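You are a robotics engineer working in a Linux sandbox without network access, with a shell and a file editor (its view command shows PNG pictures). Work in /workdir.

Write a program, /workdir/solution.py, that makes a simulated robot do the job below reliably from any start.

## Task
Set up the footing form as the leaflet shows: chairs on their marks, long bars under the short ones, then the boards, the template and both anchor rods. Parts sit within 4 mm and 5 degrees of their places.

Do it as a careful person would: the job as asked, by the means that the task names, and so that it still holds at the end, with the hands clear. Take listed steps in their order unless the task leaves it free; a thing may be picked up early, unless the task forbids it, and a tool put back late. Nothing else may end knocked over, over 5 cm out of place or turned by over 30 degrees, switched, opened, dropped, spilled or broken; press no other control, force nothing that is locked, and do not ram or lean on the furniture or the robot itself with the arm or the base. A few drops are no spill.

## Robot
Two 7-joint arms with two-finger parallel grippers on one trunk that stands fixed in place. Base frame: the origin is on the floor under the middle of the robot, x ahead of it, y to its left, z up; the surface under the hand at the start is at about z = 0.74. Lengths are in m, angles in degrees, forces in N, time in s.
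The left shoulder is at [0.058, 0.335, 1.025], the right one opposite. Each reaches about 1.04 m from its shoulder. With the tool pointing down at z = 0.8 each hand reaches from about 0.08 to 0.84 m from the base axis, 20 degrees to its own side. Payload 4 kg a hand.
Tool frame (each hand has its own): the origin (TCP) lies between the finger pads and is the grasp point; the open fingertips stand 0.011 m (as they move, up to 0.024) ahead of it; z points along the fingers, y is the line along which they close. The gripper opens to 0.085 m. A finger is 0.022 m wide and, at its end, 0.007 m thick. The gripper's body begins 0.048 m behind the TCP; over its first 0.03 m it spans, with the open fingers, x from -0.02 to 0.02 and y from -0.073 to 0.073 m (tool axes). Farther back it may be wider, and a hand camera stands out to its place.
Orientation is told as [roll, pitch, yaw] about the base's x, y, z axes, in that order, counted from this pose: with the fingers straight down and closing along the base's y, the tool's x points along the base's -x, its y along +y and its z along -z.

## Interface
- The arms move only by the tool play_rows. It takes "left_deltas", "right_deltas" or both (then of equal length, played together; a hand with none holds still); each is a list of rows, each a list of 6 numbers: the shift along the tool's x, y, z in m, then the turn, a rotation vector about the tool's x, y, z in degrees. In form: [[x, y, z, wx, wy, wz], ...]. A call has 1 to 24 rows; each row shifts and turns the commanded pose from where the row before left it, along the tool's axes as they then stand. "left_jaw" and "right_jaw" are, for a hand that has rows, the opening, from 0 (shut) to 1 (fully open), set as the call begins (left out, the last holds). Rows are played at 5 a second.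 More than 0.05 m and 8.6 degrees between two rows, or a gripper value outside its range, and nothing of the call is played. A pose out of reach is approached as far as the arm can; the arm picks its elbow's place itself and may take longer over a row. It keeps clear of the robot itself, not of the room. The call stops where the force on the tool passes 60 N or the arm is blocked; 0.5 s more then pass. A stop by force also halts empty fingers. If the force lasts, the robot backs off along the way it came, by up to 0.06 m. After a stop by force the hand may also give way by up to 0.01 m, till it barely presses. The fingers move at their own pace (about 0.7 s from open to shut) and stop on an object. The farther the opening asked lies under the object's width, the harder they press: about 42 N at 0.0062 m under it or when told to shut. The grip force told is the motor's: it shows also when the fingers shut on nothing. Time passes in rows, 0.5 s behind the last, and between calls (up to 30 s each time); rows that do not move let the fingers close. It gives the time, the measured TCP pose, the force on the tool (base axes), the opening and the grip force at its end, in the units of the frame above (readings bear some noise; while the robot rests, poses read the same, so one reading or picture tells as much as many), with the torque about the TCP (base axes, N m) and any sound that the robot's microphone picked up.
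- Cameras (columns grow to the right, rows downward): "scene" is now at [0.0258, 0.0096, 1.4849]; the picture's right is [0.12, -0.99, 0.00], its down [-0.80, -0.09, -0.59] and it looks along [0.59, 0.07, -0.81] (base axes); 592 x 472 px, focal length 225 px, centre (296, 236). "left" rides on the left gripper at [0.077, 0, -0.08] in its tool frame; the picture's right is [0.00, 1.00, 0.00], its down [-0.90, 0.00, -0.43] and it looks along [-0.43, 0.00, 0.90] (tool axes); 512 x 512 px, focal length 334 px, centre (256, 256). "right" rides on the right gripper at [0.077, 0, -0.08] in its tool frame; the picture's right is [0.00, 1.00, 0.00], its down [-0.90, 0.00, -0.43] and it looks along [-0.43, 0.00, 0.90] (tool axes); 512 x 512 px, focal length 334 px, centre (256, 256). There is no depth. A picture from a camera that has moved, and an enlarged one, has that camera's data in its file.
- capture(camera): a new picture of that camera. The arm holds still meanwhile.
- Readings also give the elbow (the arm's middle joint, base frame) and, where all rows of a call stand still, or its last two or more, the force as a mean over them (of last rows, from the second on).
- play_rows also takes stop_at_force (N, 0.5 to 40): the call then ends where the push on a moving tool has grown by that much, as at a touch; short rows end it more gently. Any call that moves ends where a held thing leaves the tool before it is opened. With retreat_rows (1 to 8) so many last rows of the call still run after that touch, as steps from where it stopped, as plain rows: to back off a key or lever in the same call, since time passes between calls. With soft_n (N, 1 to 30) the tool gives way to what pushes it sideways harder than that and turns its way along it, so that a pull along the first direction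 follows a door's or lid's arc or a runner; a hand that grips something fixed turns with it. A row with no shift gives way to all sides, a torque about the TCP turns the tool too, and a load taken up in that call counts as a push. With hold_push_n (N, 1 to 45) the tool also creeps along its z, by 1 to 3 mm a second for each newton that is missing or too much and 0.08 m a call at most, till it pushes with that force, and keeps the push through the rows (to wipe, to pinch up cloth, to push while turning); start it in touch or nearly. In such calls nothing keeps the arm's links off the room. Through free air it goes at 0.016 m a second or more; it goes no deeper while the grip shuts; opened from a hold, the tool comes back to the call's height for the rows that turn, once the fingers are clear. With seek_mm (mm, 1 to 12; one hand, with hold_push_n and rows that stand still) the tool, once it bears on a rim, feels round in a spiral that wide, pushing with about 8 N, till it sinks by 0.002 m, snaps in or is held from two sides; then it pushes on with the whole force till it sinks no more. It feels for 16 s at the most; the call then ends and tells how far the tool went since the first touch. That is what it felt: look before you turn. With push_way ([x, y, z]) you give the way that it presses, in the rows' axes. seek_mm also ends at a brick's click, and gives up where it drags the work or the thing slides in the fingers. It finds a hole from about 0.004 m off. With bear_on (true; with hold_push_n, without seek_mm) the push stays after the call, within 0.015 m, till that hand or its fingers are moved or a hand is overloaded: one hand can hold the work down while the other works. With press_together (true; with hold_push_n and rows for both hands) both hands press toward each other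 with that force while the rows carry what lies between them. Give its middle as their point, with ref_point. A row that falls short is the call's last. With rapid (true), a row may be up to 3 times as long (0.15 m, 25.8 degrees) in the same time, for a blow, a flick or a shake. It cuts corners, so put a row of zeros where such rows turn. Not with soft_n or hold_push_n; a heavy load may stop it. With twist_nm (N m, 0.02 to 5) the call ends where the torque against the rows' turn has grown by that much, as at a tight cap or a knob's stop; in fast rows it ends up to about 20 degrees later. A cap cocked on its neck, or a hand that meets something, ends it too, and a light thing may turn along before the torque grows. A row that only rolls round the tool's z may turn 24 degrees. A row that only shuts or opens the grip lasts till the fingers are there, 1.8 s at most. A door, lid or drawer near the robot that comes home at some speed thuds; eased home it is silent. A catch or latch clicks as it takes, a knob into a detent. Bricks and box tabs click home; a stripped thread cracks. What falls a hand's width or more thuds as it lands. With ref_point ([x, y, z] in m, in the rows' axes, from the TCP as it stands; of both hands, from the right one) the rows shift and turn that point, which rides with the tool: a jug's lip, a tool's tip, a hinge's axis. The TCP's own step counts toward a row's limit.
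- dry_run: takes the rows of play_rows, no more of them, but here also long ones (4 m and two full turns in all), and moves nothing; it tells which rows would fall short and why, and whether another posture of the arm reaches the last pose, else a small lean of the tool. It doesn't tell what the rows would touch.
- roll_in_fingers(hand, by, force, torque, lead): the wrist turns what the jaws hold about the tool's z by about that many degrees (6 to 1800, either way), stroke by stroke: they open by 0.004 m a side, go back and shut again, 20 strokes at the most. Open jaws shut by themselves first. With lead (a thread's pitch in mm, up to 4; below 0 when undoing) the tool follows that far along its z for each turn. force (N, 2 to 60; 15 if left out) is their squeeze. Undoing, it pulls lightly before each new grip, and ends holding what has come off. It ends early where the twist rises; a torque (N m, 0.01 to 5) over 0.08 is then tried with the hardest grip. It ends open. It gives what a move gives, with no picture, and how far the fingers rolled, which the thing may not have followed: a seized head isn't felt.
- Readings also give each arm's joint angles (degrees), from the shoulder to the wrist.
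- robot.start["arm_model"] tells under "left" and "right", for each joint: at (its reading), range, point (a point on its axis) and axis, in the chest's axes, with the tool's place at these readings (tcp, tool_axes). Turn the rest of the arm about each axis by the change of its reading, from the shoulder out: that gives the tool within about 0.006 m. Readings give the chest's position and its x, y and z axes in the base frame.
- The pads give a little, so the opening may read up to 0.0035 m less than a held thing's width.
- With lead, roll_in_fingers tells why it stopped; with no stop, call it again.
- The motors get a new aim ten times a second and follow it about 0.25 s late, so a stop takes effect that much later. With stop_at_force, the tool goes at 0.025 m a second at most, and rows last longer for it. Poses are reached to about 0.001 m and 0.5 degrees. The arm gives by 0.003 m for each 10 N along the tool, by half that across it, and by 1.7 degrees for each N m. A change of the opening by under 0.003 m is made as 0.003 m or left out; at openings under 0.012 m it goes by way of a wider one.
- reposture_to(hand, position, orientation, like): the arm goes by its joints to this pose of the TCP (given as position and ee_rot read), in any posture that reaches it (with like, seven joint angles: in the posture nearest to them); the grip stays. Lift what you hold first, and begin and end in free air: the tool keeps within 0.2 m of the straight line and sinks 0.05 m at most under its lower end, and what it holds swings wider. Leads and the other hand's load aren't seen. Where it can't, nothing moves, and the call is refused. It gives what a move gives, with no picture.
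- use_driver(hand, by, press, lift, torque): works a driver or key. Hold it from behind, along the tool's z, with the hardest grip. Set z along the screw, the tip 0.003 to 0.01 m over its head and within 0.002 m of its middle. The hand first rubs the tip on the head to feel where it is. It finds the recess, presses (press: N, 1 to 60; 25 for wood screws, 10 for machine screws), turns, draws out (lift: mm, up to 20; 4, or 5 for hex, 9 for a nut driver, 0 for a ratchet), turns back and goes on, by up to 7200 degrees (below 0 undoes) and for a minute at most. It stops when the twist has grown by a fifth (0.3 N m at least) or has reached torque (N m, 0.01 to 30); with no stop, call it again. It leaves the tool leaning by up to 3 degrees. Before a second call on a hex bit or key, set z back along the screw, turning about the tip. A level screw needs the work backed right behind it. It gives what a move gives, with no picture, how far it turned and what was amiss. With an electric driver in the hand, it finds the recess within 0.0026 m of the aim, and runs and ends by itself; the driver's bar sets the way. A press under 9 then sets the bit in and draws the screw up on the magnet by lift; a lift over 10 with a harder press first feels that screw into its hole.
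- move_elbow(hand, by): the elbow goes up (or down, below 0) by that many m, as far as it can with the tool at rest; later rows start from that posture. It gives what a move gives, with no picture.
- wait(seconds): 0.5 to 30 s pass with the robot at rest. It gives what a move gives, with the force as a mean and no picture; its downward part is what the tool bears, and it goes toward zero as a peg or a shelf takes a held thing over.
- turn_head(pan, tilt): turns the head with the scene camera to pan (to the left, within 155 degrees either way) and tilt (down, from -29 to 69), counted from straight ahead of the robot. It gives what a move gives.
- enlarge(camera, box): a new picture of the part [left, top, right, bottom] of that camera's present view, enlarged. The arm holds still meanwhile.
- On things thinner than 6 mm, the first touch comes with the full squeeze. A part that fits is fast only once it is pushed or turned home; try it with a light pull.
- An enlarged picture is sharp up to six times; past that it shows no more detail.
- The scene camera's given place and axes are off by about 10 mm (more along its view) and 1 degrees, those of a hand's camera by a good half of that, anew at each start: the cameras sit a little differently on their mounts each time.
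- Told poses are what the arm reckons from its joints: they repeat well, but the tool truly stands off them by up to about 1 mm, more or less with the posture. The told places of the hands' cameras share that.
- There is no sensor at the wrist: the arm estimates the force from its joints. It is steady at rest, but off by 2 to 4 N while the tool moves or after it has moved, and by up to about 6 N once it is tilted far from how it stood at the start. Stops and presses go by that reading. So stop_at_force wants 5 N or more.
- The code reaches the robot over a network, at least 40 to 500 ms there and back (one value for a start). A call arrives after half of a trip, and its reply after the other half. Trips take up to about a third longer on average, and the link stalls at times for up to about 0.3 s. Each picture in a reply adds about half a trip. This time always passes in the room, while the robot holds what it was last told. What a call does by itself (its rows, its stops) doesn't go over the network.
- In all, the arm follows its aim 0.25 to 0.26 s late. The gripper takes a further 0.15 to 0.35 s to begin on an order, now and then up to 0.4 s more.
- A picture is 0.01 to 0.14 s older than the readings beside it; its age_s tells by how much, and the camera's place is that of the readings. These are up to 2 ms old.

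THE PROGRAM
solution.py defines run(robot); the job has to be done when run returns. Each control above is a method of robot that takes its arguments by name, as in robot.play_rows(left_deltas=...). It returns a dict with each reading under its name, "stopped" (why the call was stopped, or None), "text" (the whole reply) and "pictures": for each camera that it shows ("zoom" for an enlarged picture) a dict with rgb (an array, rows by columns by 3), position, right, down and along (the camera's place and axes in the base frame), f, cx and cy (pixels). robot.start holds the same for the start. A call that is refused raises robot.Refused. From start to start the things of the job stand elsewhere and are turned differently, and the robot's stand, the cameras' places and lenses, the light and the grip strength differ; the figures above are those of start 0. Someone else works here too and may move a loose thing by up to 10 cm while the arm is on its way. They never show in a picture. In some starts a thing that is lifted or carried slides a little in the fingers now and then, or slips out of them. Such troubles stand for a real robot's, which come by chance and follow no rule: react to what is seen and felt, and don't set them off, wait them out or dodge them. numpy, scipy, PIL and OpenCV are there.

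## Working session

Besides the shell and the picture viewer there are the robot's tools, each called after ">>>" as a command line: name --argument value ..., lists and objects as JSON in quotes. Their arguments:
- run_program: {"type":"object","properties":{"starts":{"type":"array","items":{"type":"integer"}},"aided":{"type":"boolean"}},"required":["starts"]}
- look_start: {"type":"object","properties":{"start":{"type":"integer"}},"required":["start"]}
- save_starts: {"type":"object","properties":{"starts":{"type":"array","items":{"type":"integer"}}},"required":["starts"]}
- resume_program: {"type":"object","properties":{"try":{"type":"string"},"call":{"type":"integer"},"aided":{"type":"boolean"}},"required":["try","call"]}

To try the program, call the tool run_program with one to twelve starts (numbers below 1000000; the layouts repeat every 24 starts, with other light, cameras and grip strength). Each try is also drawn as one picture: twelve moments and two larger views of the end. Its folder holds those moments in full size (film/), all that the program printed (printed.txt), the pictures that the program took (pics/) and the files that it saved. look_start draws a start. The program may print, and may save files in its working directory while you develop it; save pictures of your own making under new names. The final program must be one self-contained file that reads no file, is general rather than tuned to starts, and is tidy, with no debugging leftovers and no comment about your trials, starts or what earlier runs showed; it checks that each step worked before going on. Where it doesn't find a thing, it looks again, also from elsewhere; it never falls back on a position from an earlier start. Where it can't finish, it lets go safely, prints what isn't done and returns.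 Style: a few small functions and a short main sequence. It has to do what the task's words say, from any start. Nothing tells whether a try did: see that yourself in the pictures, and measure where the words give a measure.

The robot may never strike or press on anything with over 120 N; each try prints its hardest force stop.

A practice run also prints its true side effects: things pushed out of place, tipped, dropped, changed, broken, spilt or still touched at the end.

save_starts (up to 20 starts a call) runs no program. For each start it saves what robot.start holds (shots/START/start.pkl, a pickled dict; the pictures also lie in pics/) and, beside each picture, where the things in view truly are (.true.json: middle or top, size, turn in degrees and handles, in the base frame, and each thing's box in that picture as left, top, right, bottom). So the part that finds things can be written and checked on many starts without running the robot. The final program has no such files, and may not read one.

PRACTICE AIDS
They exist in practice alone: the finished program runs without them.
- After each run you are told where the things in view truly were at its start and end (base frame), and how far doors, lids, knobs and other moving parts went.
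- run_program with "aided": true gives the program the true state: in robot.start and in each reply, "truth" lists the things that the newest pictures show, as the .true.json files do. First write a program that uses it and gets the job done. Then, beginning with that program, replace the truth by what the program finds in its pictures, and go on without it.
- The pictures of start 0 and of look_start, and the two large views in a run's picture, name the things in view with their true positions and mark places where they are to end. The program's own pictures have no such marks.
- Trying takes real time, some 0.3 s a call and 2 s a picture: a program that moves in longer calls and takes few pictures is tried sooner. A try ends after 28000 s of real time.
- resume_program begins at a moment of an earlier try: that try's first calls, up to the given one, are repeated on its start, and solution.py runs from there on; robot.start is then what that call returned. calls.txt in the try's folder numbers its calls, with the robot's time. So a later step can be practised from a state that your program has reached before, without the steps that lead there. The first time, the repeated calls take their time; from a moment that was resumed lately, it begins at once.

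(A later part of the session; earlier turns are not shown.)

```bash
cd /workdir && grep -n -B7 -A9 "SETBACK" runs/018_start106/log.txt | cut -c1-230; grep -n -A22 "FILL long board" runs/018_start106/log.txt | cut -c1-200 | tail -40
```

```text
31-[321s c190]    sink to -2: at 1.1 off [0.6 1.2] ang 0.1 [-0.6 -1.1  5.6] 
32-[321s c190]   let go at [0.6323 0.0725 0.7531] F [-0.6 -1.1  5.6]
33-[331s c198]   inspect chair [0.6 0.2 0.1] dy1.2 s0.90/297 off [0.4 0.  0. ] [0.  0.  0.4] others 86 71 89 #16
34-[331s c198] FILL long bar [ 0.732 -0.003  0.788]
35-[341s c202]   look long bar [-0.5 -0.  -0.7] dy-0.6 s0.67/116 0/0 92/246 91/92 77/96 100/37 #17
36-[341s c203]  plan long bar [ 0.601 -0.337  0.758] r 1.1 g[-4. 17.] [c0.0 lean15 tw-2 L0.461 o31] [c1.1 lean18 tw70 L0.670 o31]
37-[353s c210]    play failed right stopped in row 1 (right hand): the held thing left the tool; the commanded pose is now the [0.0015 0.0055] [ 10.8  39.5  17.4 103.9 -26.2  25.2  22.1] [ 0.7 -0.9  0.4]
38:[353s c210] SETBACK in pick_up the long bar did not come up ['bar rest [ 0.602 -0.316  0.751] y88 s0.92', 'rod [-0.  -3.1  0.1] dy-0.1 s1.00/37'] #18
39-[421s c258] stock 15 4 [] 96 97 95 94 93 96 91 89 85 79 0 0 0 0 85
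40-[421s c258] FILL long bar [ 0.732 -0.003  0.788]
41-[436s c262]   look long bar [ 0.6 -0.6 -4.1] dy-1.0 s0.77/116 0/0 89/271 90/92 49/93 100/27 #19
42-[436s c263]  plan long bar [ 0.603 -0.338  0.755] r 1.6 g[-19.  17.] [c0.1 lean15 tw-2 L0.447 o31] [c1.0 lean18 tw71 L0.665 o31]
43-[454s c274]   track long bar [ 1.9 -1.1 -0.2] dy-0.5 s0.90/171 fits 1 inhand [-2.1 -2.2 -0.3] [-0.1 -0.8  0.6] open 0.0124 #20
44-[456s c277]   track long bar [ 0.3 -1.4 -0. ] dy-0.7 s0.82/169 fits 2 inhand [-0.4 -0.5 -4.7] [-0.1 -0.2  0.3] open 0.0124 #21
45-[458s c280]   track long bar [ 0.3 -1.4  0.2] dy-0.7 s0.85/169 fits 1 inhand [-0.6 -0.3 -4.9] [-0.1 -0.2  0.3] open 0.0124 #22
46-[464s c282]    sink to -2: at 0.5 off [0.  0.3] ang 0.3 [ 0.  -3.3  4. ] 
47-[464s c282]   let go at [ 0.7317 -0.0029  0.7885] F [ 0.  -3.3  4. ]
--
51-[488s c293]   look short bar [ 0.2 -1.1 -1. ] dy-1.0 s0.95/92 0/0 88/262 65/103 100/37 #24
52-[488s c294]  plan short bar [ 0.602 -0.296  0.758] r 2.0 g[-1. 22.] [c0.0 lean15 tw-7 L0.470 o31] [c1.0 lean15 tw-7 L0.506 o31]
53-[507s c305]   look bar rest [ 0.603 -0.319  0.751] y88 s0.86  #25
54-[510s c306]   let go at [ 0.62   -0.4995  0.7453] F [ 0.6 -0.2 -0.3]
55-[515s c309] not filled long bar
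56-[515s c309] FILL long bar [ 0.632 -0.004  0.788]
57-[515s c309] ASIDE long bar
58:[515s c309] SETBACK in set_aside there is no way to move the long bar ['bar rest [ 0.603 -0.319  0.751] y88 s0.86', 'bar rest [ 0.603 -0.319  0.751] y88 s0.86'] #26
59-[589s c358] stock 15 4 [] 96 97 95 94 93 91 89 85 79 0 0 0 0 0 0
60-[589s c358] FILL long bar [ 0.632 -0.004  0.788]
61-[602s c362]   look long bar [ 0.1  0.3 -4.2] dy-0.1 s0.83/116 0/0 83/143 0/0 #27
62-[602s c363]  plan long bar [ 0.603 -0.254  0.755] r 8.7 g[-1. 22.] [c7.5 lean25 tw-2 L0.464 o21] [c0.2 lean15 tw67 L0.631 o31]
63-[621s c374]   track long bar [ 0.9 -0.2 -0.7] dy-0.8 s0.82/179 fits 1 inhand [ 1.1 -0.4 -2.9] [ 0.   0.5 -0. ] open 0.0124 #28
64-[624s c377]   track long bar [ 0.   0.2 -0.4] dy-0.9 s0.90/179 fits 1 inhand [ 1.6 -0.4 -4.3] [-0.   0.5  0. ] open 0.0124 #29
65-[629s c379]    sink to -2: at 0.2 off [0.1 0.5] ang 0.0 [ 0.  -1.4  4.4] 
66-[629s c379]   let go at [ 0.6319 -0.0031  0.7882] F [ 0.  -1.4  4.4]
67-[639s c386]   inspect long bar [ 0.2 -0.3  0.1] dy-0.9 s0.97/225 off [ 0.2 -0.2  0. ] [-0.  0.  0.] others 61 80 87 62 80 #30
--
103-[889s c506]    sink to -2: at -0.8 off [ 0.8 -0.4] ang 0.2 [ 1.6  0.  -0.4] 
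104-[889s c506]   let go at [ 0.6834 -0.1403  0.7509] F [ 1.6  0.  -0.4]
105-[898s c514]   inspect short board [-0.6 -0.3  0.4] dy-0.4 s0.85/512 off [-0.4  0.2 -0. ] [0.  0.  0.2] others 81 100 88 86 83 79 69 0 #45
106-[898s c514] FILL short board [0.681 0.133 0.752]
107-[904s c518]   look short board [1.6 0.5 0.4] dy-0.0 s0.84/146 88/218 94/21 #46
108-[904s c519]  plan short board [0.701 0.238 0.74 ] l 0.0 g[-3. 87.] [c0.0 lean15 tw8 L0.577 o37] [c0.0 lean15 tw21 L0.588 o37]
109-[916s c526]    play failed left stopped in row 1 (left hand): the held thing left the tool; the commanded pose is now the  [0.0832 0.0017] [  1.5  45.  -13.9  75.6  16.4  46.3 -18. ] [ 2.1 -0.7 -0.1]
110:[916s c526] SETBACK in insert the left arm did not get there ['short board [1.6 0.5 0.4] dy-0.0 s0.84/146', 'long board [2.4 1.4 0.1] dy0.4 s0.94/21'] #47
111-[987s c577] stock 15 4 [] 95 94 93 0 0 0 0 0 0 0 0 0 0 0 95
112-[987s c577] FILL short board [0.681 0.133 0.752]
113-[998s c581]   look short board [ 1.1  1.  -0.6] dy0.1 s0.83/149 95/210 81/34 #48
114-[998s c582]  plan short board [0.704 0.238 0.74 ] l 0.1 g[-4. 87.] [c0.0 lean25 tw8 L0.526 o37] [c0.0 lean25 tw23 L0.537 o37]
115-[1014s c593]   track short board [ 0.6 -0.9 -0.8] dy-0.1 s0.78/262 fits 2 inhand [-1.2 -0.2 -0. ] [-0.7 -0.4  0.3] open 0.0189 #49
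116-[1017s c596]   track short board [ 0.6 -0.8 -1.3] dy-0.7 s0.78/262 fits 2 inhand [-1.3 -0.1  0.2] [-0.7 -0.3  0.2] open 0.0189 #50
117-[1021s c598]    sink to 5: at 4.9 off [-0.4  0.2] ang 0.1 [ 1.4 -0.8 -0.8] 
118-[1022s c599]    sink to -2: at -0.6 off [-0.3 -0.3] ang 0.1 [ 1.5 -1.   0.8] 
119-[1022s c599]   let go at [0.6809 0.1328 0.7511] F [ 1.5 -1.   0.8]
121:[1030s c606] FILL long board [ 0.793 -0.003  0.752]
122-[1036s c610]   look long board [2.9 0.3 0.1] dy0.0 s0.98/132 95/241 100/227 #52
123-[1036s c611]  plan long board [0.695 0.376 0.74 ] l 25.0 g[-34.  95.] [c4.9 lean45 tw-3 L0.387 o27] [c17.6 lean45 tw-84 L0.728 o37]
124-[1055s c623]   track long board [-0.3 -1.2 -0.5] dy-0.1 s0.87/415 fits 1 inhand [-1.3 -0.4 -2. ] [-0.  -0.1  0.8] open 0.0189 #53
125-[1058s c626]   track long board [ 0.8 -1.5 -0.5] dy-0.9 s0.82/418 fits 1 inhand [-1.2 -0.3 -1. ] [-0.1  0.1  0.9] open 0.0189 #54
126-[1067s c629]    sink to 33: at 34.2 off [ 0.1 -0.8] ang 2.5 [ 0.7  0.  -2.8] 
127-[1067s c631]   track long board [ 0.7 -1.4 -1.3] dy-0.7 s0.85/348 fits 1 inhand [-1.7 -0.7 -0.9] [-0.2  0.1  0.9] open 0.0189 #55
128-[1071s c632]    sink to 5: at 6.3 off [ 0.1 -0. ] ang 1.5 [ 1.7 -0.3 -0.5] 
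129-[1073s c633]    sink to -2: at 0.1 off [-0.4 -0.4] ang 1.5 [ 0.2  0.6 -1.2] 
130-[1073s c633]   let go at [ 0.794  -0.0034  0.7516] F [ 0.2  0.6 -1.2]
131-[1083s c640]   inspect long board [-1.  -1.  -0.9] dy-0.4 s0.90/397 off [-0.1  1.3 -0. ] [-0.  -0.   0.3] others 76 83 84 92 51 100 44 58 87 82 #56
132:[1083s c640] FILL long board [ 0.571 -0.004  0.752]
133-[1090s c644]   look long board [2.9 0.3 0.1] dy0.4 s0.94/112 97/222 #57
134-[1090s c645]  plan long board [0.711 0.324 0.74 ] l 0.2 g[-3. 87.] [c0.0 lean15 tw1 L0.579 o37] [c0.2 lean15 tw-63 L0.583 o37]
135-[1107s c656]   track long board [ 1.  -0.2 -1.4] dy0.1 s0.89/404 fits 1 inhand [-2.9 -1.  -0.4] [-0.  -0.3  0.3] open 0.0189 #58
136-[1109s c659]   track long board [ 0.8  0.6 -1.5] dy-0.4 s0.89/405 fits 1 inhand [-3.4 -1.4 -0.4] [-0.  -0.3  0.3] open 0.0189 #59
137-[1119s c662]    sink to 33: at 32.7 off [0.1 0.9] ang 0.3 [ 3.7  0.4 -0.9] 
138-[1119s c664]   track long board [ 1.3 -0.3 -0.8] dy-0.2 s0.86/352 fits 1 inhand [-2.9 -1.1 -0.2] [ 0.1 -0.   0.2] open 0.0189 #60
139-[1123s c665]    sink to 5: at 4.9 off [-0.4  0.7] ang 0.1 [ 2.4  1.2 -1.6] 
140-[1125s c666]    sink to -2: at -0.3 off [0.1 0.4] ang 0.3 [3.5 1.1 0.4] 
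141-[1125s c666]   let go at [ 0.5707 -0.004   0.7514] F [3.5 1.1 0.4]
142-[1137s c674]   inspect long board [0.3 0.1 0.1] dy-0.6 s0.87/398 off [ 0.3 -0.  -0. ] [-0.  -0.  -0.1] others 69 75 75 70 55 67 57 64 86 84 74 #61
143-[1137s c674] FILL template [ 0.682 -0.003  0.841]
144-[1144s c678]   look template [-0.3 -0.2  0.1] dy0.3 s0.98/178  #62
145-[1144s c679]  plan template [0.704 0.457 0.74 ] l 0.6 g[-5. 28.] [c0.1 lean25 tw-7 L0.522 o56] [c0.4 lean25 tw-72 L0.666 o56]
146-[1161s c690]   track template [0.  0.3 0.1] dy-0.4 s0.88/359 fits 1 inhand [0.2 1.8 2. ] [0.1 0.1 0.4] open 0.038 #63
147-[1164s c693]   track template [-0.5 -0.3 -0. ] dy-0.3 s0.90/361 fits 1 inhand [-0.1  0.7  0.3] [0.3 0.1 0.4] open 0.038 #64
148-[1166s c696]   track template [-0.3 -0.4 -1.3] dy-0.3 s0.91/362 fits 1 inhand [0.1 0.6 0.5] [0.3 0.1 0.4] open 0.038 #65
149-[1171s c698]    sink to -2: at 0.6 off [ 0.3 -0.6] ang 0.4 [1.4 1.4 0.6] 
150-[1171s c698]   let go at [ 0.6817 -0.0042  0.8407] F [1.4 1.4 0.6]
151-[1180s c705]   inspect template [-0.4 -0.4 -0. ] dy-0.6 s0.90/502 off [ 0.1 -0.1 -0. ] [-0. -0. -0.] others 83 86 79 73 94 63 61 72 86 77 93 82 #66
152-[1180s c705] FILL rod [ 0.682 -0.038  0.86 ]
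153-[1194s c712]   look rod [-0.2 -0.1  0.1] dy1.2 s0.78/132 80/11 0/0 #67
154-[1194s c713]  plan rod [ 0.718 -0.497  0.756] r 1.2 g[43.  8.] [c0.1 lean47 tw20 L0.425 o31] [c1.0 lean36 tw97 L0.654 o31]
```

```bash
cd /workdir && grep -n -B5 -A9 "SETBACK" runs/018_start109/log.txt runs/018_start99/log.txt -h | cut -c1-230; grep -h "NOT DOWN\|SOUND\|not filled\|refuses" runs/018*/log.txt
```

```text
117-[794s c490]   inspect long board [0.4 0.4 0. ] dy-0.6 s0.86/348 off [ 0.3 -0.4 -0. ] [-0.   0.  -0.1] others 88 89 87 88 54 64 70 69 87 79 85 #52
118-[794s c490] FILL template [0.627 0.042 0.841]
119-[801s c494]   look template [-0.   0.1  0.1] dy0.4 s1.00/208 62/43 #53
120-[801s c495]  plan template [0.664 0.575 0.74 ] l 0.2 g[-3. 28.] [c0.0 lean15 tw4 L0.570 o56] [c0.2 lean15 tw-69 L0.621 o56]
121-[807s c498]    play failed left stopped in row 8 (left hand): the force on the tool changed by as much as was asked; the c [0.0125 0.0056] [-35.1  55.1 -25.5  78.1  35.1  39.3 -28.6] [ 0.1 -0.2  2.2]
122:[808s c499] SETBACK in pick_up the fingers met something on the way to the template ['template [-0.   0.1  0.1] dy0.4 s1.00/208', 'rod [-2.5  2.1  0.1] dy-4.3 s0.62/43'] #54
123-[872s c546] stock 15 4 [] 76 0 0 0 0 0 0 0 0 0 0 0 0 0 99
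124-[872s c546] FILL template [0.627 0.042 0.841]
125-[881s c550]   look template [-1.1 -0.   0.1] dy0.2 s0.99/178 93/92 #55
126-[881s c551]  plan template [0.63  0.534 0.74 ] l 0.3 g[-0. 26.] [c0.0 lean0 tw6 L0.608 o56] [c0.2 lean0 tw-62 L0.656 o56]
127-[898s c562]   track template [-0.4  0.6 -0.9] dy0.1 s0.88/376 fits 1 inhand [ 0.4 -0.2  0.2] [ 0.3 -0.1  0.5] open 0.0381 #56
128-[903s c564]    sink to -2: at -0.5 off [-0.4  0.5] ang 0.3 [-0.1 -0.3  1.4] 
129-[903s c564]   let go at [0.6257 0.0434 0.8404] F [-0.1 -0.3  1.4]
130-[912s c571]   inspect template [0.2 0.5 0. ] dy-0.2 s0.93/504 off [ 0.3 -0.1 -0. ] [-0.  -0.   0.2] others 94 92 79 82 88 69 70 68 83 82 95 92 #57
131-[912s c571] FILL rod [0.627 0.007 0.86 ]
--
57-[461s c280]   look short bar [ 1.3 -0.2  0.3] dy0.3 s0.85/92  #26
58-[461s c281]  plan short bar [ 0.923 -0.523  0.746] r 23.3 g[-9. 20.] [c21.3 lean45 tw52 L0.728 o49] [c0.2 lean45 tw-42 L0.500 o31]
59-[470s c285]    play failed right None [0.0103 0.0094] [-22.5  85.6  17.1  16.1 -61.   57.9  72.7] [-3.1 -2.5  6.3]
60-[470s c285]   let go at [ 0.9233 -0.5232  0.7463] F [-3.1 -2.5  6.3]
61-[472s c286]    play failed right None [0.0101 0.0107] [-22.5  85.5  16.8  16.4 -61.   57.7  72.9] [-1.9 -2.2  0.4]
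62:[475s c288] SETBACK in pick_up the fingers did not close on the short bar ['short bar [ 1.3 -0.2  0.3] dy0.3 s0.85/92', 'short bar [ 1.3 -0.2  0.3] dy0.3 s0.85/92'] #27
63-[543s c335] stock 15 4 [] 96 90 92 95 100 84 0 0 0 0 0 0 0 0 85
64-[543s c335] FILL short bar [0.638 0.032 0.801]
65-[577s c339]   look short bar [ 0.2 -1.8  0.3] dy-0.2 s0.81/65  #28
66-[577s c340]  plan short bar [ 0.924 -0.526  0.746] r 19.0 g[ 3. 18.] [c16.1 lean55 tw56 L0.726 o49] [c0.0 lean55 tw-44 L0.484 o31]
67-[596s c351]   track short bar [1.3 0.1 1.3] dy-0.2 s0.92/59 fits 2 inhand [ 2.4 -0.6  2. ] [ 5.5  0.7 -3.6] open 0.0129 #29
68-[600s c354]   track short bar [ 1.2 -0.3  1.3] dy0.4 s0.91/57 fits 1 inhand [ 2.2 -0.6  1.9] [ 5.6  0.7 -3.7] open 0.0129 #30
69-[604s c356]    sink to -2: at 1.2 off [ 0.9 -0.1] ang 0.4 [-3.3 -3.3  5. ] 
70-[604s c356]   let go at [0.6384 0.032  0.8015] F [-3.3 -3.3  5. ]
71-[615s c363]   inspect short bar [ 0.6 -0.1 -0.3] dy-0.4 s0.78/184 off [-0.1 -0.4 -0. ] [-0.  -0.  -0.2] others 79 89 90 98 91 83 69 #31
[515s c309] not filled long bar
[784s c461] not filled short board
[847s c482] not filled short board
[327s c190] not filled chair
[612s c360] not filled short board
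[572s c312] not filled short board
```

```bash
cd /workdir && grep -h -B9 -A9 "not filled chair" runs/018*/log.txt | cut -c1-200; grep -h "inspect" runs/018*/log.txt | awk -F'off' '{print $2}' | tr -d '[]' | awk '{d=sqrt($1*$1+$2*$2+$3*$3); if (d>1.4) print d,$0}' | cut -c1-60; grep -h "inspect" runs/018*/log.txt | grep " bar " | cut -c1-120
```

```text
[283s c160]   inspect chair [0.3 0.2 0. ] dy-1.4 s0.95/322 off [0.1 0.5 0. ] [ 0.   0.  -0.4] others 91 69 #9
[283s c160] FILL chair [0.576 0.117 0.752]
[291s c164]   look chair [ 0.8  0.1 -0. ] dy-1.1 s0.97/125 0/0 #10
[291s c165]  plan chair [ 0.889 -0.316  0.74 ] r 0.9 g[-5. 45.] [c0.0 lean45 tw-44 L0.656 o45] [c0.1 lean45 tw-56 L0.539 o45]
[310s c177]   track chair [ -0.6   1.  -16.5] dy-0.3 s0.77/64 fits 2 inhand [-12.4   0.3  11.6] [ 0.4 -0.5 -0.1] open 0.0272 #11
[312s c180]   track chair [ -0.7   1.3 -16.9] dy-0.4 s0.83/70 fits 1 inhand [-12.5   0.   11.3] [ 0.3 -0.6 -0.1] open 0.0272 #12
[315s c182]    sink to -2: at -1.0 off [-0.2  0. ] ang 0.2 [-0.3  0.6  6.1] 
[315s c182]   let go at [0.5763 0.1171 0.751 ] F [-0.3  0.6  6.1]
[327s c190]   inspect chair [-0.7 -0.   0.5] dy-0.0 s0.89/270 off [ -2.  -14.6   0.5] [ -3.3  -0.9 -16.3] others 95 77 90 #13
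[327s c190] not filled chair
[327s c190] FILL chair [0.576 0.117 0.752]
[340s c197]   look chair [-0.2  0.1  0.5] dy-2.1 s0.85/135  #14
[340s c198]  plan chair [0.592 0.115 0.753] l 0.0 g[-2. 46.] [c0.0 lean18 tw6 L0.482 o45] [c0.0 lean15 tw27 L0.493 o45]
[356s c209]   track chair [ 0.5  0.5 -0.3] dy0.1 s0.94/200 fits 1 inhand [1.  0.6 0.8] [-0.3 -1.   0.1] open 0.0269 #15
[360s c211]    sink to -2: at 0.6 off [ 0.3 -0.5] ang 0.3 [-0.7  1.3  4.4] 
[360s c211]   let go at [0.5769 0.1166 0.7526] F [-0.7  1.3  4.4]
[368s c218]   inspect chair [1.3 1.1 0. ] dy0.8 s0.84/285 off [-0.   0.1  0. ] [ 0.  -0.   0.2] others 82 88 91 #16
[368s c218] FILL long bar [0.677 0.043 0.788]
[384s c225]   look long bar [ 1.5 -0.  -1.5] dy-0.4 s0.96/116 0/0 92/225 94/92 94/100 84/31 #17
14.7448   -2.  -14.6   0.5  -3.3  -0.9 -16.3 others 95 77 90
2.26716  -1.5 -1.7 -0.   0.  -0.   0.1 others 88 84 89 90 90
2.90689   2.2  1.9 -0.  -0.1 -0.   0.4 others 89 80 95 92 51
2.42074   1.9  1.5 -0.  -0.  0. -0. others 88 83 97 93 #15
2.24722  0.8 2.1 0.  -0.1 -0.  -0.  others 83 84 66 87 57 67
[473s c289]   inspect long bar [ 0.5 -1.4  0. ] dy-0.7 s0.95/224 off [ 0.4  0.  -0. ] [-0.   0.   0.1] others 91 74 85 8
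[639s c386]   inspect long bar [ 0.2 -0.3  0.1] dy-0.9 s0.97/225 off [ 0.2 -0.2  0. ] [-0.  0.  0.] others 61 80 87 62 8
[679s c412]   inspect short bar [-0.7 -0.7 -0.3] dy-0.4 s0.74/184 off [ 0.  -0.3 -0. ] [ 0. -0.  0.] others 79 70 90 76 
[725s c441]   inspect short bar [ 0.4 -0.8 -0.3] dy-0.8 s0.83/160 off [-0.4 -0.1 -0. ] [ 0. -0.  0.] others 67 83 89 90 
[421s c253]   inspect long bar [ 0.2 -0.1  0. ] dy-0.8 s0.98/221 off [ 0.1  0.3 -0. ] [ 0. -0.  0.] others 93 89 82 82 #
[468s c285]   inspect long bar [0.5 0.5 0.1] dy-0.8 s0.98/222 off [0.2 0.1 0. ] [-0.  0.  0.] others 72 83 92 91 82 #26
[507s c310]   inspect short bar [-0.6  0.2 -0.3] dy-0.5 s0.71/184 off [-0.   0.3 -0. ] [-0. -0. -0.] others 92 79 93 83 
[546s c336]   inspect short bar [-0.1  0.9 -0.3] dy-0.6 s0.81/176 off [-1.5 -1.7 -0. ] [ 0.  -0.   0.1] others 88 84 89 
[369s c209]   inspect long bar [0.5 1.  0. ] dy-0.6 s0.96/232 off [ 1.9  1.5 -0. ] [-0.  0. -0.] others 88 83 97 93 #15
[414s c235]   inspect long bar [-0.2  0.3  0. ] dy0.0 s0.91/228 off [-0.3 -0.1 -0. ] [-0.  -0.  -0.1] others 92 86 84 92
[464s c266]   inspect short bar [-0.3  0.5 -0.3] dy-0.6 s0.80/178 off [-0.   0.4 -0. ] [ 0. -0.  0.] others 92 92 91 87 
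[508s c292]   inspect short bar [-0.3  1.4 -0.3] dy-0.5 s0.90/177 off [ 0.1  0.3 -0. ] [0. 0. 0.] others 89 86 93 91 91 
[362s c219]   inspect long bar [0.4 0.2 0. ] dy0.0 s0.97/222 off [ 0.2  0.  -0. ] [-0.   0.   0.1] others 83 92 85 83 #1
[418s c251]   inspect long bar [0.7 0.5 0.1] dy0.3 s0.98/222 off [ 0.  -0.3  0. ] [-0.   0.   0.1] others 82 51 93 86 69
[453s c276]   inspect short bar [ 0.1  0.2 -0.3] dy-0.0 s0.78/184 off [-0.3  0.2 -0. ] [-0. -0. -0.] others 88 60 93 81 
[615s c363]   inspect short bar [ 0.6 -0.1 -0.3] dy-0.4 s0.78/184 off [-0.1 -0.4 -0. ] [-0.  -0.  -0.2] others 79 89 90 
```

View /workdir/runs/018_start110/film.png

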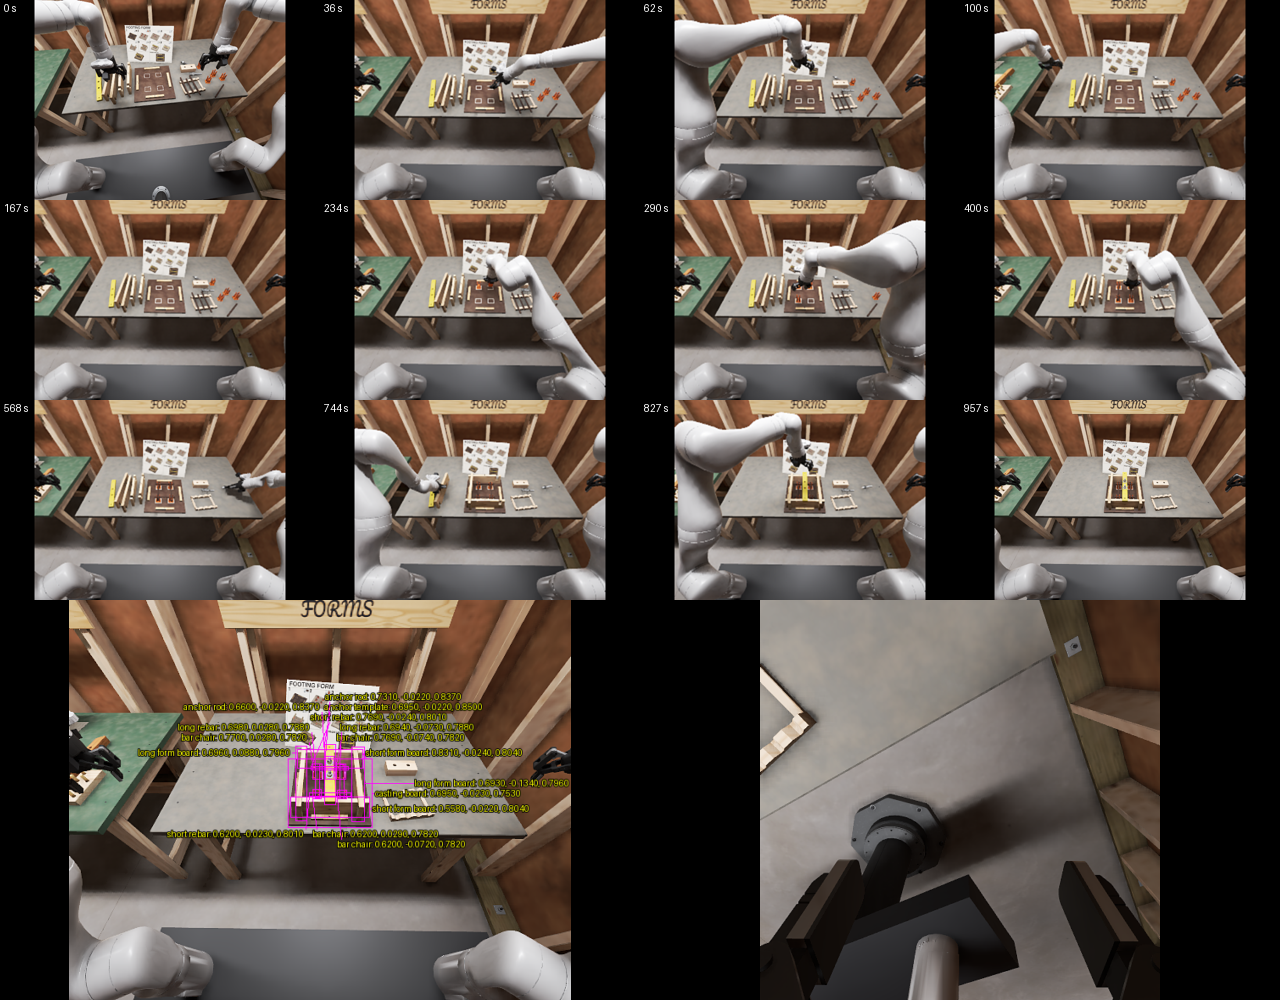

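View /workdir/runs/018_start109/o011_track.jpg

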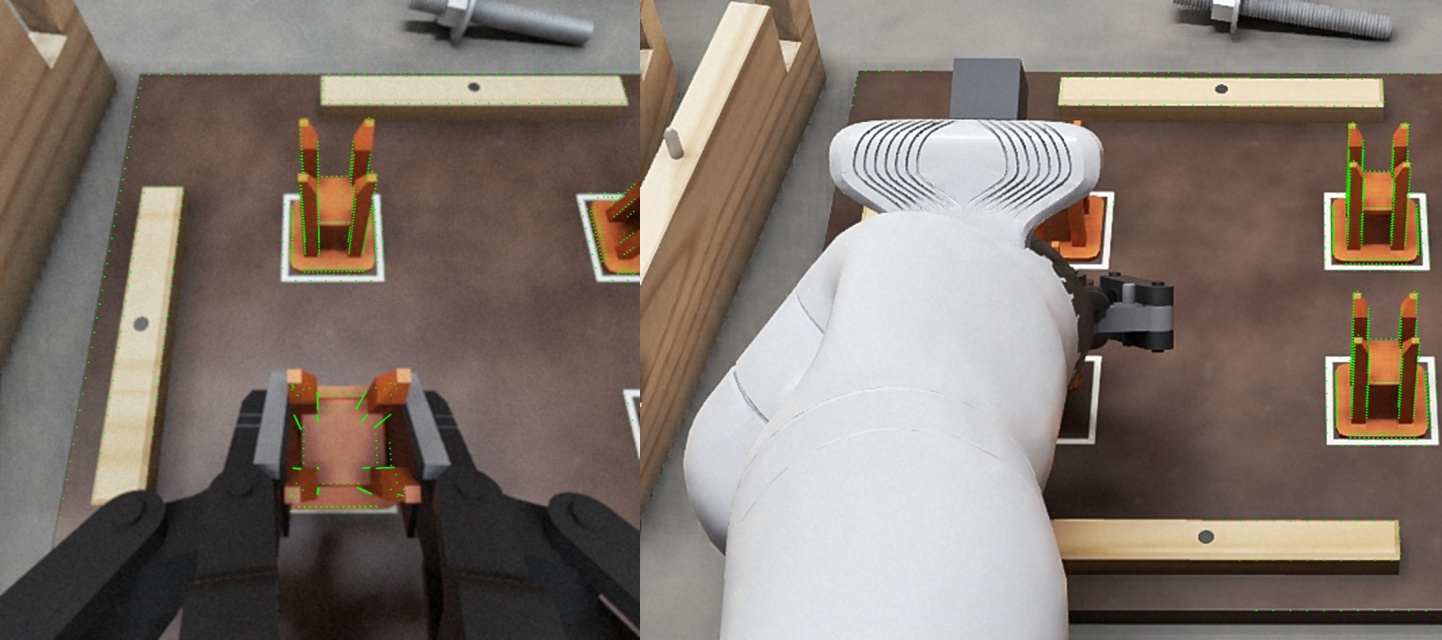

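```bash
cd /workdir && cat dev/t18.py; cat dev/t20.py; grep -h "track chair" runs/01[58]*/log.txt | cut -c1-150
```

```text
exec(open('dev/load.py').read())
import re
def cases(runs,kinds):
    for r in runs:
        for l in open(r+'/log.txt'):
            m=re.search(r'  track (.*?) \[.*#(\d+)',l)
            if m and 'SETBACK' not in l and m[1] in kinds: yield r,int(m[2]),loadm(f'{r}/m{int(m[2]):03d}.pkl')
def truth_of(t,T):
    m=[x for x in T[::-1] if NAMES.get(x['name'],x['name'])==t.kind]
    return min(m,key=lambda x:norm(t.middle-x['centre'])) if m else None
RUNS=['runs/016_start94','runs/015_start94','runs/015_start75','runs/015_start82','runs/015_start86']
def study(kinds,tag='',show=False,sig=None):
  res={}
  for r,n,(vs,part,others,anchors,pivot,T) in cases(RUNS,kinds):
    x=truth_of(part,T)
    if x is None or norm(part.middle-x['centre'])>0.012 or (r[5:8]=='016' and n>19) or (r[5:]=='015_start94' and 46<=n<=50): continue
    start=part.moved(frame(x['centre']-part.middle)@part.pose); row=[]
    for V in (vs[:1],vs[1:],vs):
        f=refine(start,V,others,sig or SLID_IN_HAND,anchors,pivot,(0.004,0.0015,0.0015))
        row.append((*(pivot[:3,:3].T@(f.middle-x['centre'])*1000 if part.kind in ('rod','chair') else (f.middle-x['centre'])@np.c_[part.pose[:3,0]*np.sign(part.pose[:3,0]@pivot[:3,0]),part.pose[:3,1],(0,0,1)]*1000),f.share,f.count))
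    res.setdefault(part.kind,[]).append(row)
    if show: print(r[5:],n,part.kind,np.round(row,1).tolist())
  for k,A in res.items():
    A=np.array(A); print(tag,k,len(A))
    for j,nm in enumerate(('hand ','scene','both ')): print('   ',nm,'rms',np.round(np.sqrt((A[:,j,:3]**2).mean(0)),1),'mean',np.round(A[:,j].mean(0),2).tolist())
if __name__=='__main__': study(sys.argv[1].split(','),show=len(sys.argv)>2)
exec(open('dev/t18.py').read().split("if __name__")[0])
def first_tracks():
    for r in RUNS:
        fresh=False
        for l in open(r+'/log.txt'):
            if ' plan ' in l: fresh=True
            m=re.search(r'  track (.*?) \[.*#(\d+)',l)
            if m and fresh:
                fresh=False; c=loadm(f'{r}/m{int(m[2]):03d}.pkl'); x=truth_of(c[1],c[5])
                if x is not None and norm(c[1].middle-x['centre'])<0.02: yield r,int(m[2]),c,x
C=list(first_tracks())
for a in sys.argv[1:]:
    ZOOM=float(a); res={}; bad=[]
    for r,n,(vs,part,others,anchors,pivot,T),x in C:
        f=remeasure(part,vs,others,anchors,pivot,FIRM_IN_HAND,SLID_IN_HAND,SLIDES)
        e0,e=[(t.middle-x['centre'])*1000 for t in (part,f)]
        res.setdefault(part.kind,[]).append([norm(e0[:2]),e0[2],norm(e[:2]),e[2]])
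        if norm(e[:2])>1.8 or abs(e[2])>2.5: bad.append(f'{r[-2:]}#{n} {part.kind} {e0.round(1)}->{e.round(1)}')
    print('zoom',a,'; '.join(f'{k} {len(A)} {np.sqrt((np.array(A)**2).mean(0)).round(1)}' for k,A in res.items())); print('  ','\n   '.join(bad))
[176s c97]   track chair [ 0.9 -0.1 -1.1] dy0.9 s0.74/230 fits 2 inhand [0.1 0.5 1.1] [ 0.3  0.6 -0.6] open 0.0269 #2
[211s c123]   track chair [ 1.1 -0.1 -1.1] dy0.5 s0.93/183 fits 1 inhand [ 0.1 -0.5  0.8] [ 0.4  0.5 -0.1] open 0.0272 #5
[242s c149]   track chair [0.2 0.3 0.3] dy-0.0 s0.73/88 fits 2 inhand [-0.9 -0.7 -0.4] [-0.   0.1  0. ] open 0.0269 #8
[282s c178]   track chair [1.4 0.2 0.8] dy0.1 s0.96/113 fits 1 inhand [ 1.5  0.7 -0.7] [-0.1  0.5 -0.1] open 0.0269 #12
[283s c181]   track chair [ 0.8 -0.4  0.3] dy0.3 s0.98/113 fits 1 inhand [ 1.1  0.6 -1.2] [ 0.   0.7 -0.4] open 0.0269 #13
[208s c106]   track chair [ 0.8 -0.1 -0.4] dy-0.1 s0.89/227 fits 1 inhand [1.5 0.5 0.2] [ 0.6  0.6 -0.1] open 0.0268 #2
[248s c133]   track chair [ 0.2  0.4 -0.6] dy0.0 s0.94/188 fits 1 inhand [ 1.2 -1.2  0.6] [ 0.4  0.3 -0.1] open 0.0268 #5
[250s c136]   track chair [ 0.2  0.3 -0. ] dy-0.4 s0.95/166 fits 1 inhand [ 1.8 -1.6  0.8] [ 0.2  0.2 -0.2] open 0.0268 #6
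[290s c163]   track chair [ 0.2 -0.  -0.1] dy0.0 s0.82/204 fits 1 inhand [ 0.3 -1.   0.6] [ 0.3  0.4 -0.1] open 0.0268 #9
[329s c190]   track chair [0.3 0.3 0.4] dy0.0 s0.76/143 fits 2 inhand [-0.2  0.2 -0. ] [-0.2  0.2 -0.4] open 0.0268 #12
[422s c218]   track chair [ 0.6  0.4 -0.1] dy-0.3 s0.87/172 fits 1 inhand [-1.  -0.6  1.6] [ 0.1  0.5 -0.2] open 0.0268 #5
[424s c221]   track chair [ 1.3  0.3 -0.6] dy-0.4 s0.84/165 fits 1 inhand [-0.3 -0.9  2.4] [-0.2  1.6 -0.3] open 0.0268 #6
[472s c254]   track chair [ 1.   0.4 -0.2] dy-0.2 s0.82/223 fits 1 inhand [-0.5 -0.7  0.5] [0.2 0.  0. ] open 0.0268 #10
[517s c282]   track chair [  0.1 -99.2   0.2] dy-0.4 s0.65/236 fits 19 inhand [-13.5   0.1  27.5] [-0.4 -0.1  0.4] open 0.0232 #13
[521s c285]   track chair [ -0.5 -99.4   0.4] dy-0.5 s0.65/254 fits 19 inhand [-18.4   0.5  36.3] [-0.6  1.9  1.1] open 0.0232 #14
[526s c288]   track chair [ -0.1 -98.9   0.3] dy-0.2 s0.59/302 fits 19 inhand [-23.2   1.2  46.2] [-1.6  2.7  0.8] open 0.0232 #15
[532s c291]   track chair [  0.2 -98.9   0.3] dy-0.3 s0.61/303 fits 19 inhand [-27.3   1.9  55.6] [-2.3  2.8  0.7] open 0.0232 #16
[577s c318]   track chair [ 0.4 -0.2 -0.1] dy0.1 s0.81/162 fits 1 inhand [ 0.2 -0.1  0. ] [ 0.1  0.4 -0.4] open 0.0272 #19
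[710s c398]   track chair [ 1.4 -0.5  0.6] dy0.8 s0.86/129 fits 1 inhand [ 0.2 -0.1 -1.2] [0.4 0.3 0.1] open 0.0272 #23
[1326s c790]   track chair [2.6 0.1 3.5] dy-0.3 s0.87/145 fits 2 inhand [-0.8 -1.2  8.7] [ 0.6  3.1 -0.6] open 0.0272 #53
[1329s c793]   track chair [2.5 0.2 3.5] dy-0.1 s0.88/144 fits 1 inhand [-1.3 -0.9  8.6] [ 0.6  3.  -0.7] open 0.0272 #54
[189s c105]   track chair [1.3 0.6 0.3] dy-0.5 s0.91/205 fits 1 inhand [ 0.5 -0.1  0.5] [-0.1  0.5  0.1] open 0.0268 #2
[226s c132]   track chair [-0.5  0.1  0.5] dy0.2 s0.79/77 fits 2 inhand [ 0.2 -1.   0.1] [-0.1 -0.4 -0.1] open 0.0268 #5
[262s c159]   track chair [ 0.9 -0.8 -0.1] dy-0.9 s0.85/203 fits 1 inhand [0.6 0.5 0.1] [0.  0.5 0. ] open 0.0268 #8
[321s c198]   track chair [-0.5 -0.5  1.9] dy0.2 s0.79/81 fits 2 inhand [ 0.6  0.5 -1.2] [-0.  0.  0.] open 0.0268 #14
[192s c97]   track chair [ 1.1 -0.3  0.2] dy0.2 s0.78/232 fits 2 inhand [-1.3  0.6  0.6] [0.1 0.2 0.2] open 0.0269 #2
[232s c123]   track chair [ 1.6 -0.8 -1.3] dy-0.6 s0.82/165 fits 1 inhand [0.4 1.1 1.8] [-0.3  0.5  0. ] open 0.0269 #5
[234s c126]   track chair [ 1.9 -0.3  0.4] dy-0.5 s0.86/154 fits 1 inhand [1.7 0.4 0.5] [-0.3  0.1 -0.2] open 0.0269 #6
[237s c129]   track chair [ 1.2 -0.8 -1.6] dy-0.7 s0.89/154 fits 1 inhand [0.7 0.9 1.2] [-0.4  0.1 -0.1] open 0.0269 #7
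[274s c156]   track chair [ 0.3  0.3 -1.3] dy0.1 s0.79/200 fits 2 inhand [-1.4  0.5  2.1] [0.5 0.  0.2] open 0.0269 #10
[276s c159]   track chair [ 0.7  0.  -0.3] dy-0.1 s0.83/204 fits 1 inhand [-0.4 -0.3  0. ] [0.2 0.4 0.4] open 0.0269 #11
[278s c162]   track chair [ 0.6  0.6 -1. ] dy-0.7 s0.83/196 fits 1 inhand [-0.5 -0.4  1.1] [0.2 0.1 0.3] open 0.0269 #12
[316s c188]   track chair [ 1.3 -0.6  0.7] dy-0.6 s0.91/115 fits 1 inhand [ 0.9 -0.1 -0.5] [-0.   0.6 -0.2] open 0.0269 #15
[182s c95]   track chair [ 1.4 -0.1 -0.8] dy-0.1 s0.80/264 fits 2 inhand [-0.1  0.4  1.3] [-0.2  0.1  0.3] open 0.0269 #2
[230s c124]   track chair [0.8 0.6 0.3] dy0.1 s0.78/113 fits 2 inhand [-0.3 -0.2  0.2] [-0.1  0.2  0.2] open 0.0269 #5
[270s c151]   track chair [ 1.3  1.  -1.2] dy-0.1 s0.83/288 fits 1 inhand [ 0.  -0.6  0.9] [-0.  -0.4  0.4] open 0.0272 #8
[310s c177]   track chair [ -0.6   1.  -16.5] dy-0.3 s0.77/64 fits 2 inhand [-12.4   0.3  11.6] [ 0.4 -0.5 -0.1] open 0.0272 #11
[312s c180]   track chair [ -0.7   1.3 -16.9] dy-0.4 s0.83/70 fits 1 inhand [-12.5   0.   11.3] [ 0.3 -0.6 -0.1] open 0.0272 #12
[356s c209]   track chair [ 0.5  0.5 -0.3] dy0.1 s0.94/200 fits 1 inhand [1.  0.6 0.8] [-0.3 -1.   0.1] open 0.0269 #15
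[193s c95]   track chair [ 0.3  0.3 -0.1] dy-0.4 s0.78/78 fits 2 inhand [1.  0.7 0.4] [-0.   0.2 -0. ] open 0.0268 #2
[233s c121]   track chair [-0.1  0.4 -0.4] dy0.2 s0.96/196 fits 1 inhand [0.9 1.  0.7] [-0.1  0.6  0.1] open 0.0268 #5
[274s c147]   track chair [ 0.7  1.6 -0.3] dy0.4 s0.83/230 fits 1 inhand [ 0.2 -1.1  0.2] [-0.   0.4  0. ] open 0.0273 #8
[315s c174]   track chair [-0.1  1.5  0.2] dy-0.6 s0.84/200 fits 1 inhand [-0.1  0.   0. ] [0.4 0.2 0.2] open 0.0268 #11
[180s c92]   track chair [1.  0.5 0.3] dy-0.1 s0.84/234 fits 1 inhand [ 0.3 -0.   1. ] [0.1 0.4 0.1] open 0.0269 #2
[214s c118]   track chair [1.1 0.  0. ] dy-0.2 s0.90/181 fits 1 inhand [-0.  -0.9 -0. ] [0.2 0.1 0.1] open 0.0269 #5
[250s c144]   track chair [-0.3 -0.5  0.1] dy0.2 s0.73/66 fits 2 inhand [ 0.4 -0.6 -0.2] [ 0.1  0.  -0.2] open 0.0269 #8
[295s c175]   track chair [ 1.  -0.5  1.5] dy0.1 s0.94/107 fits 1 inhand [ 0.8 -0.1 -1.1] [0.  0.5 0.2] open 0.0269 #12
```

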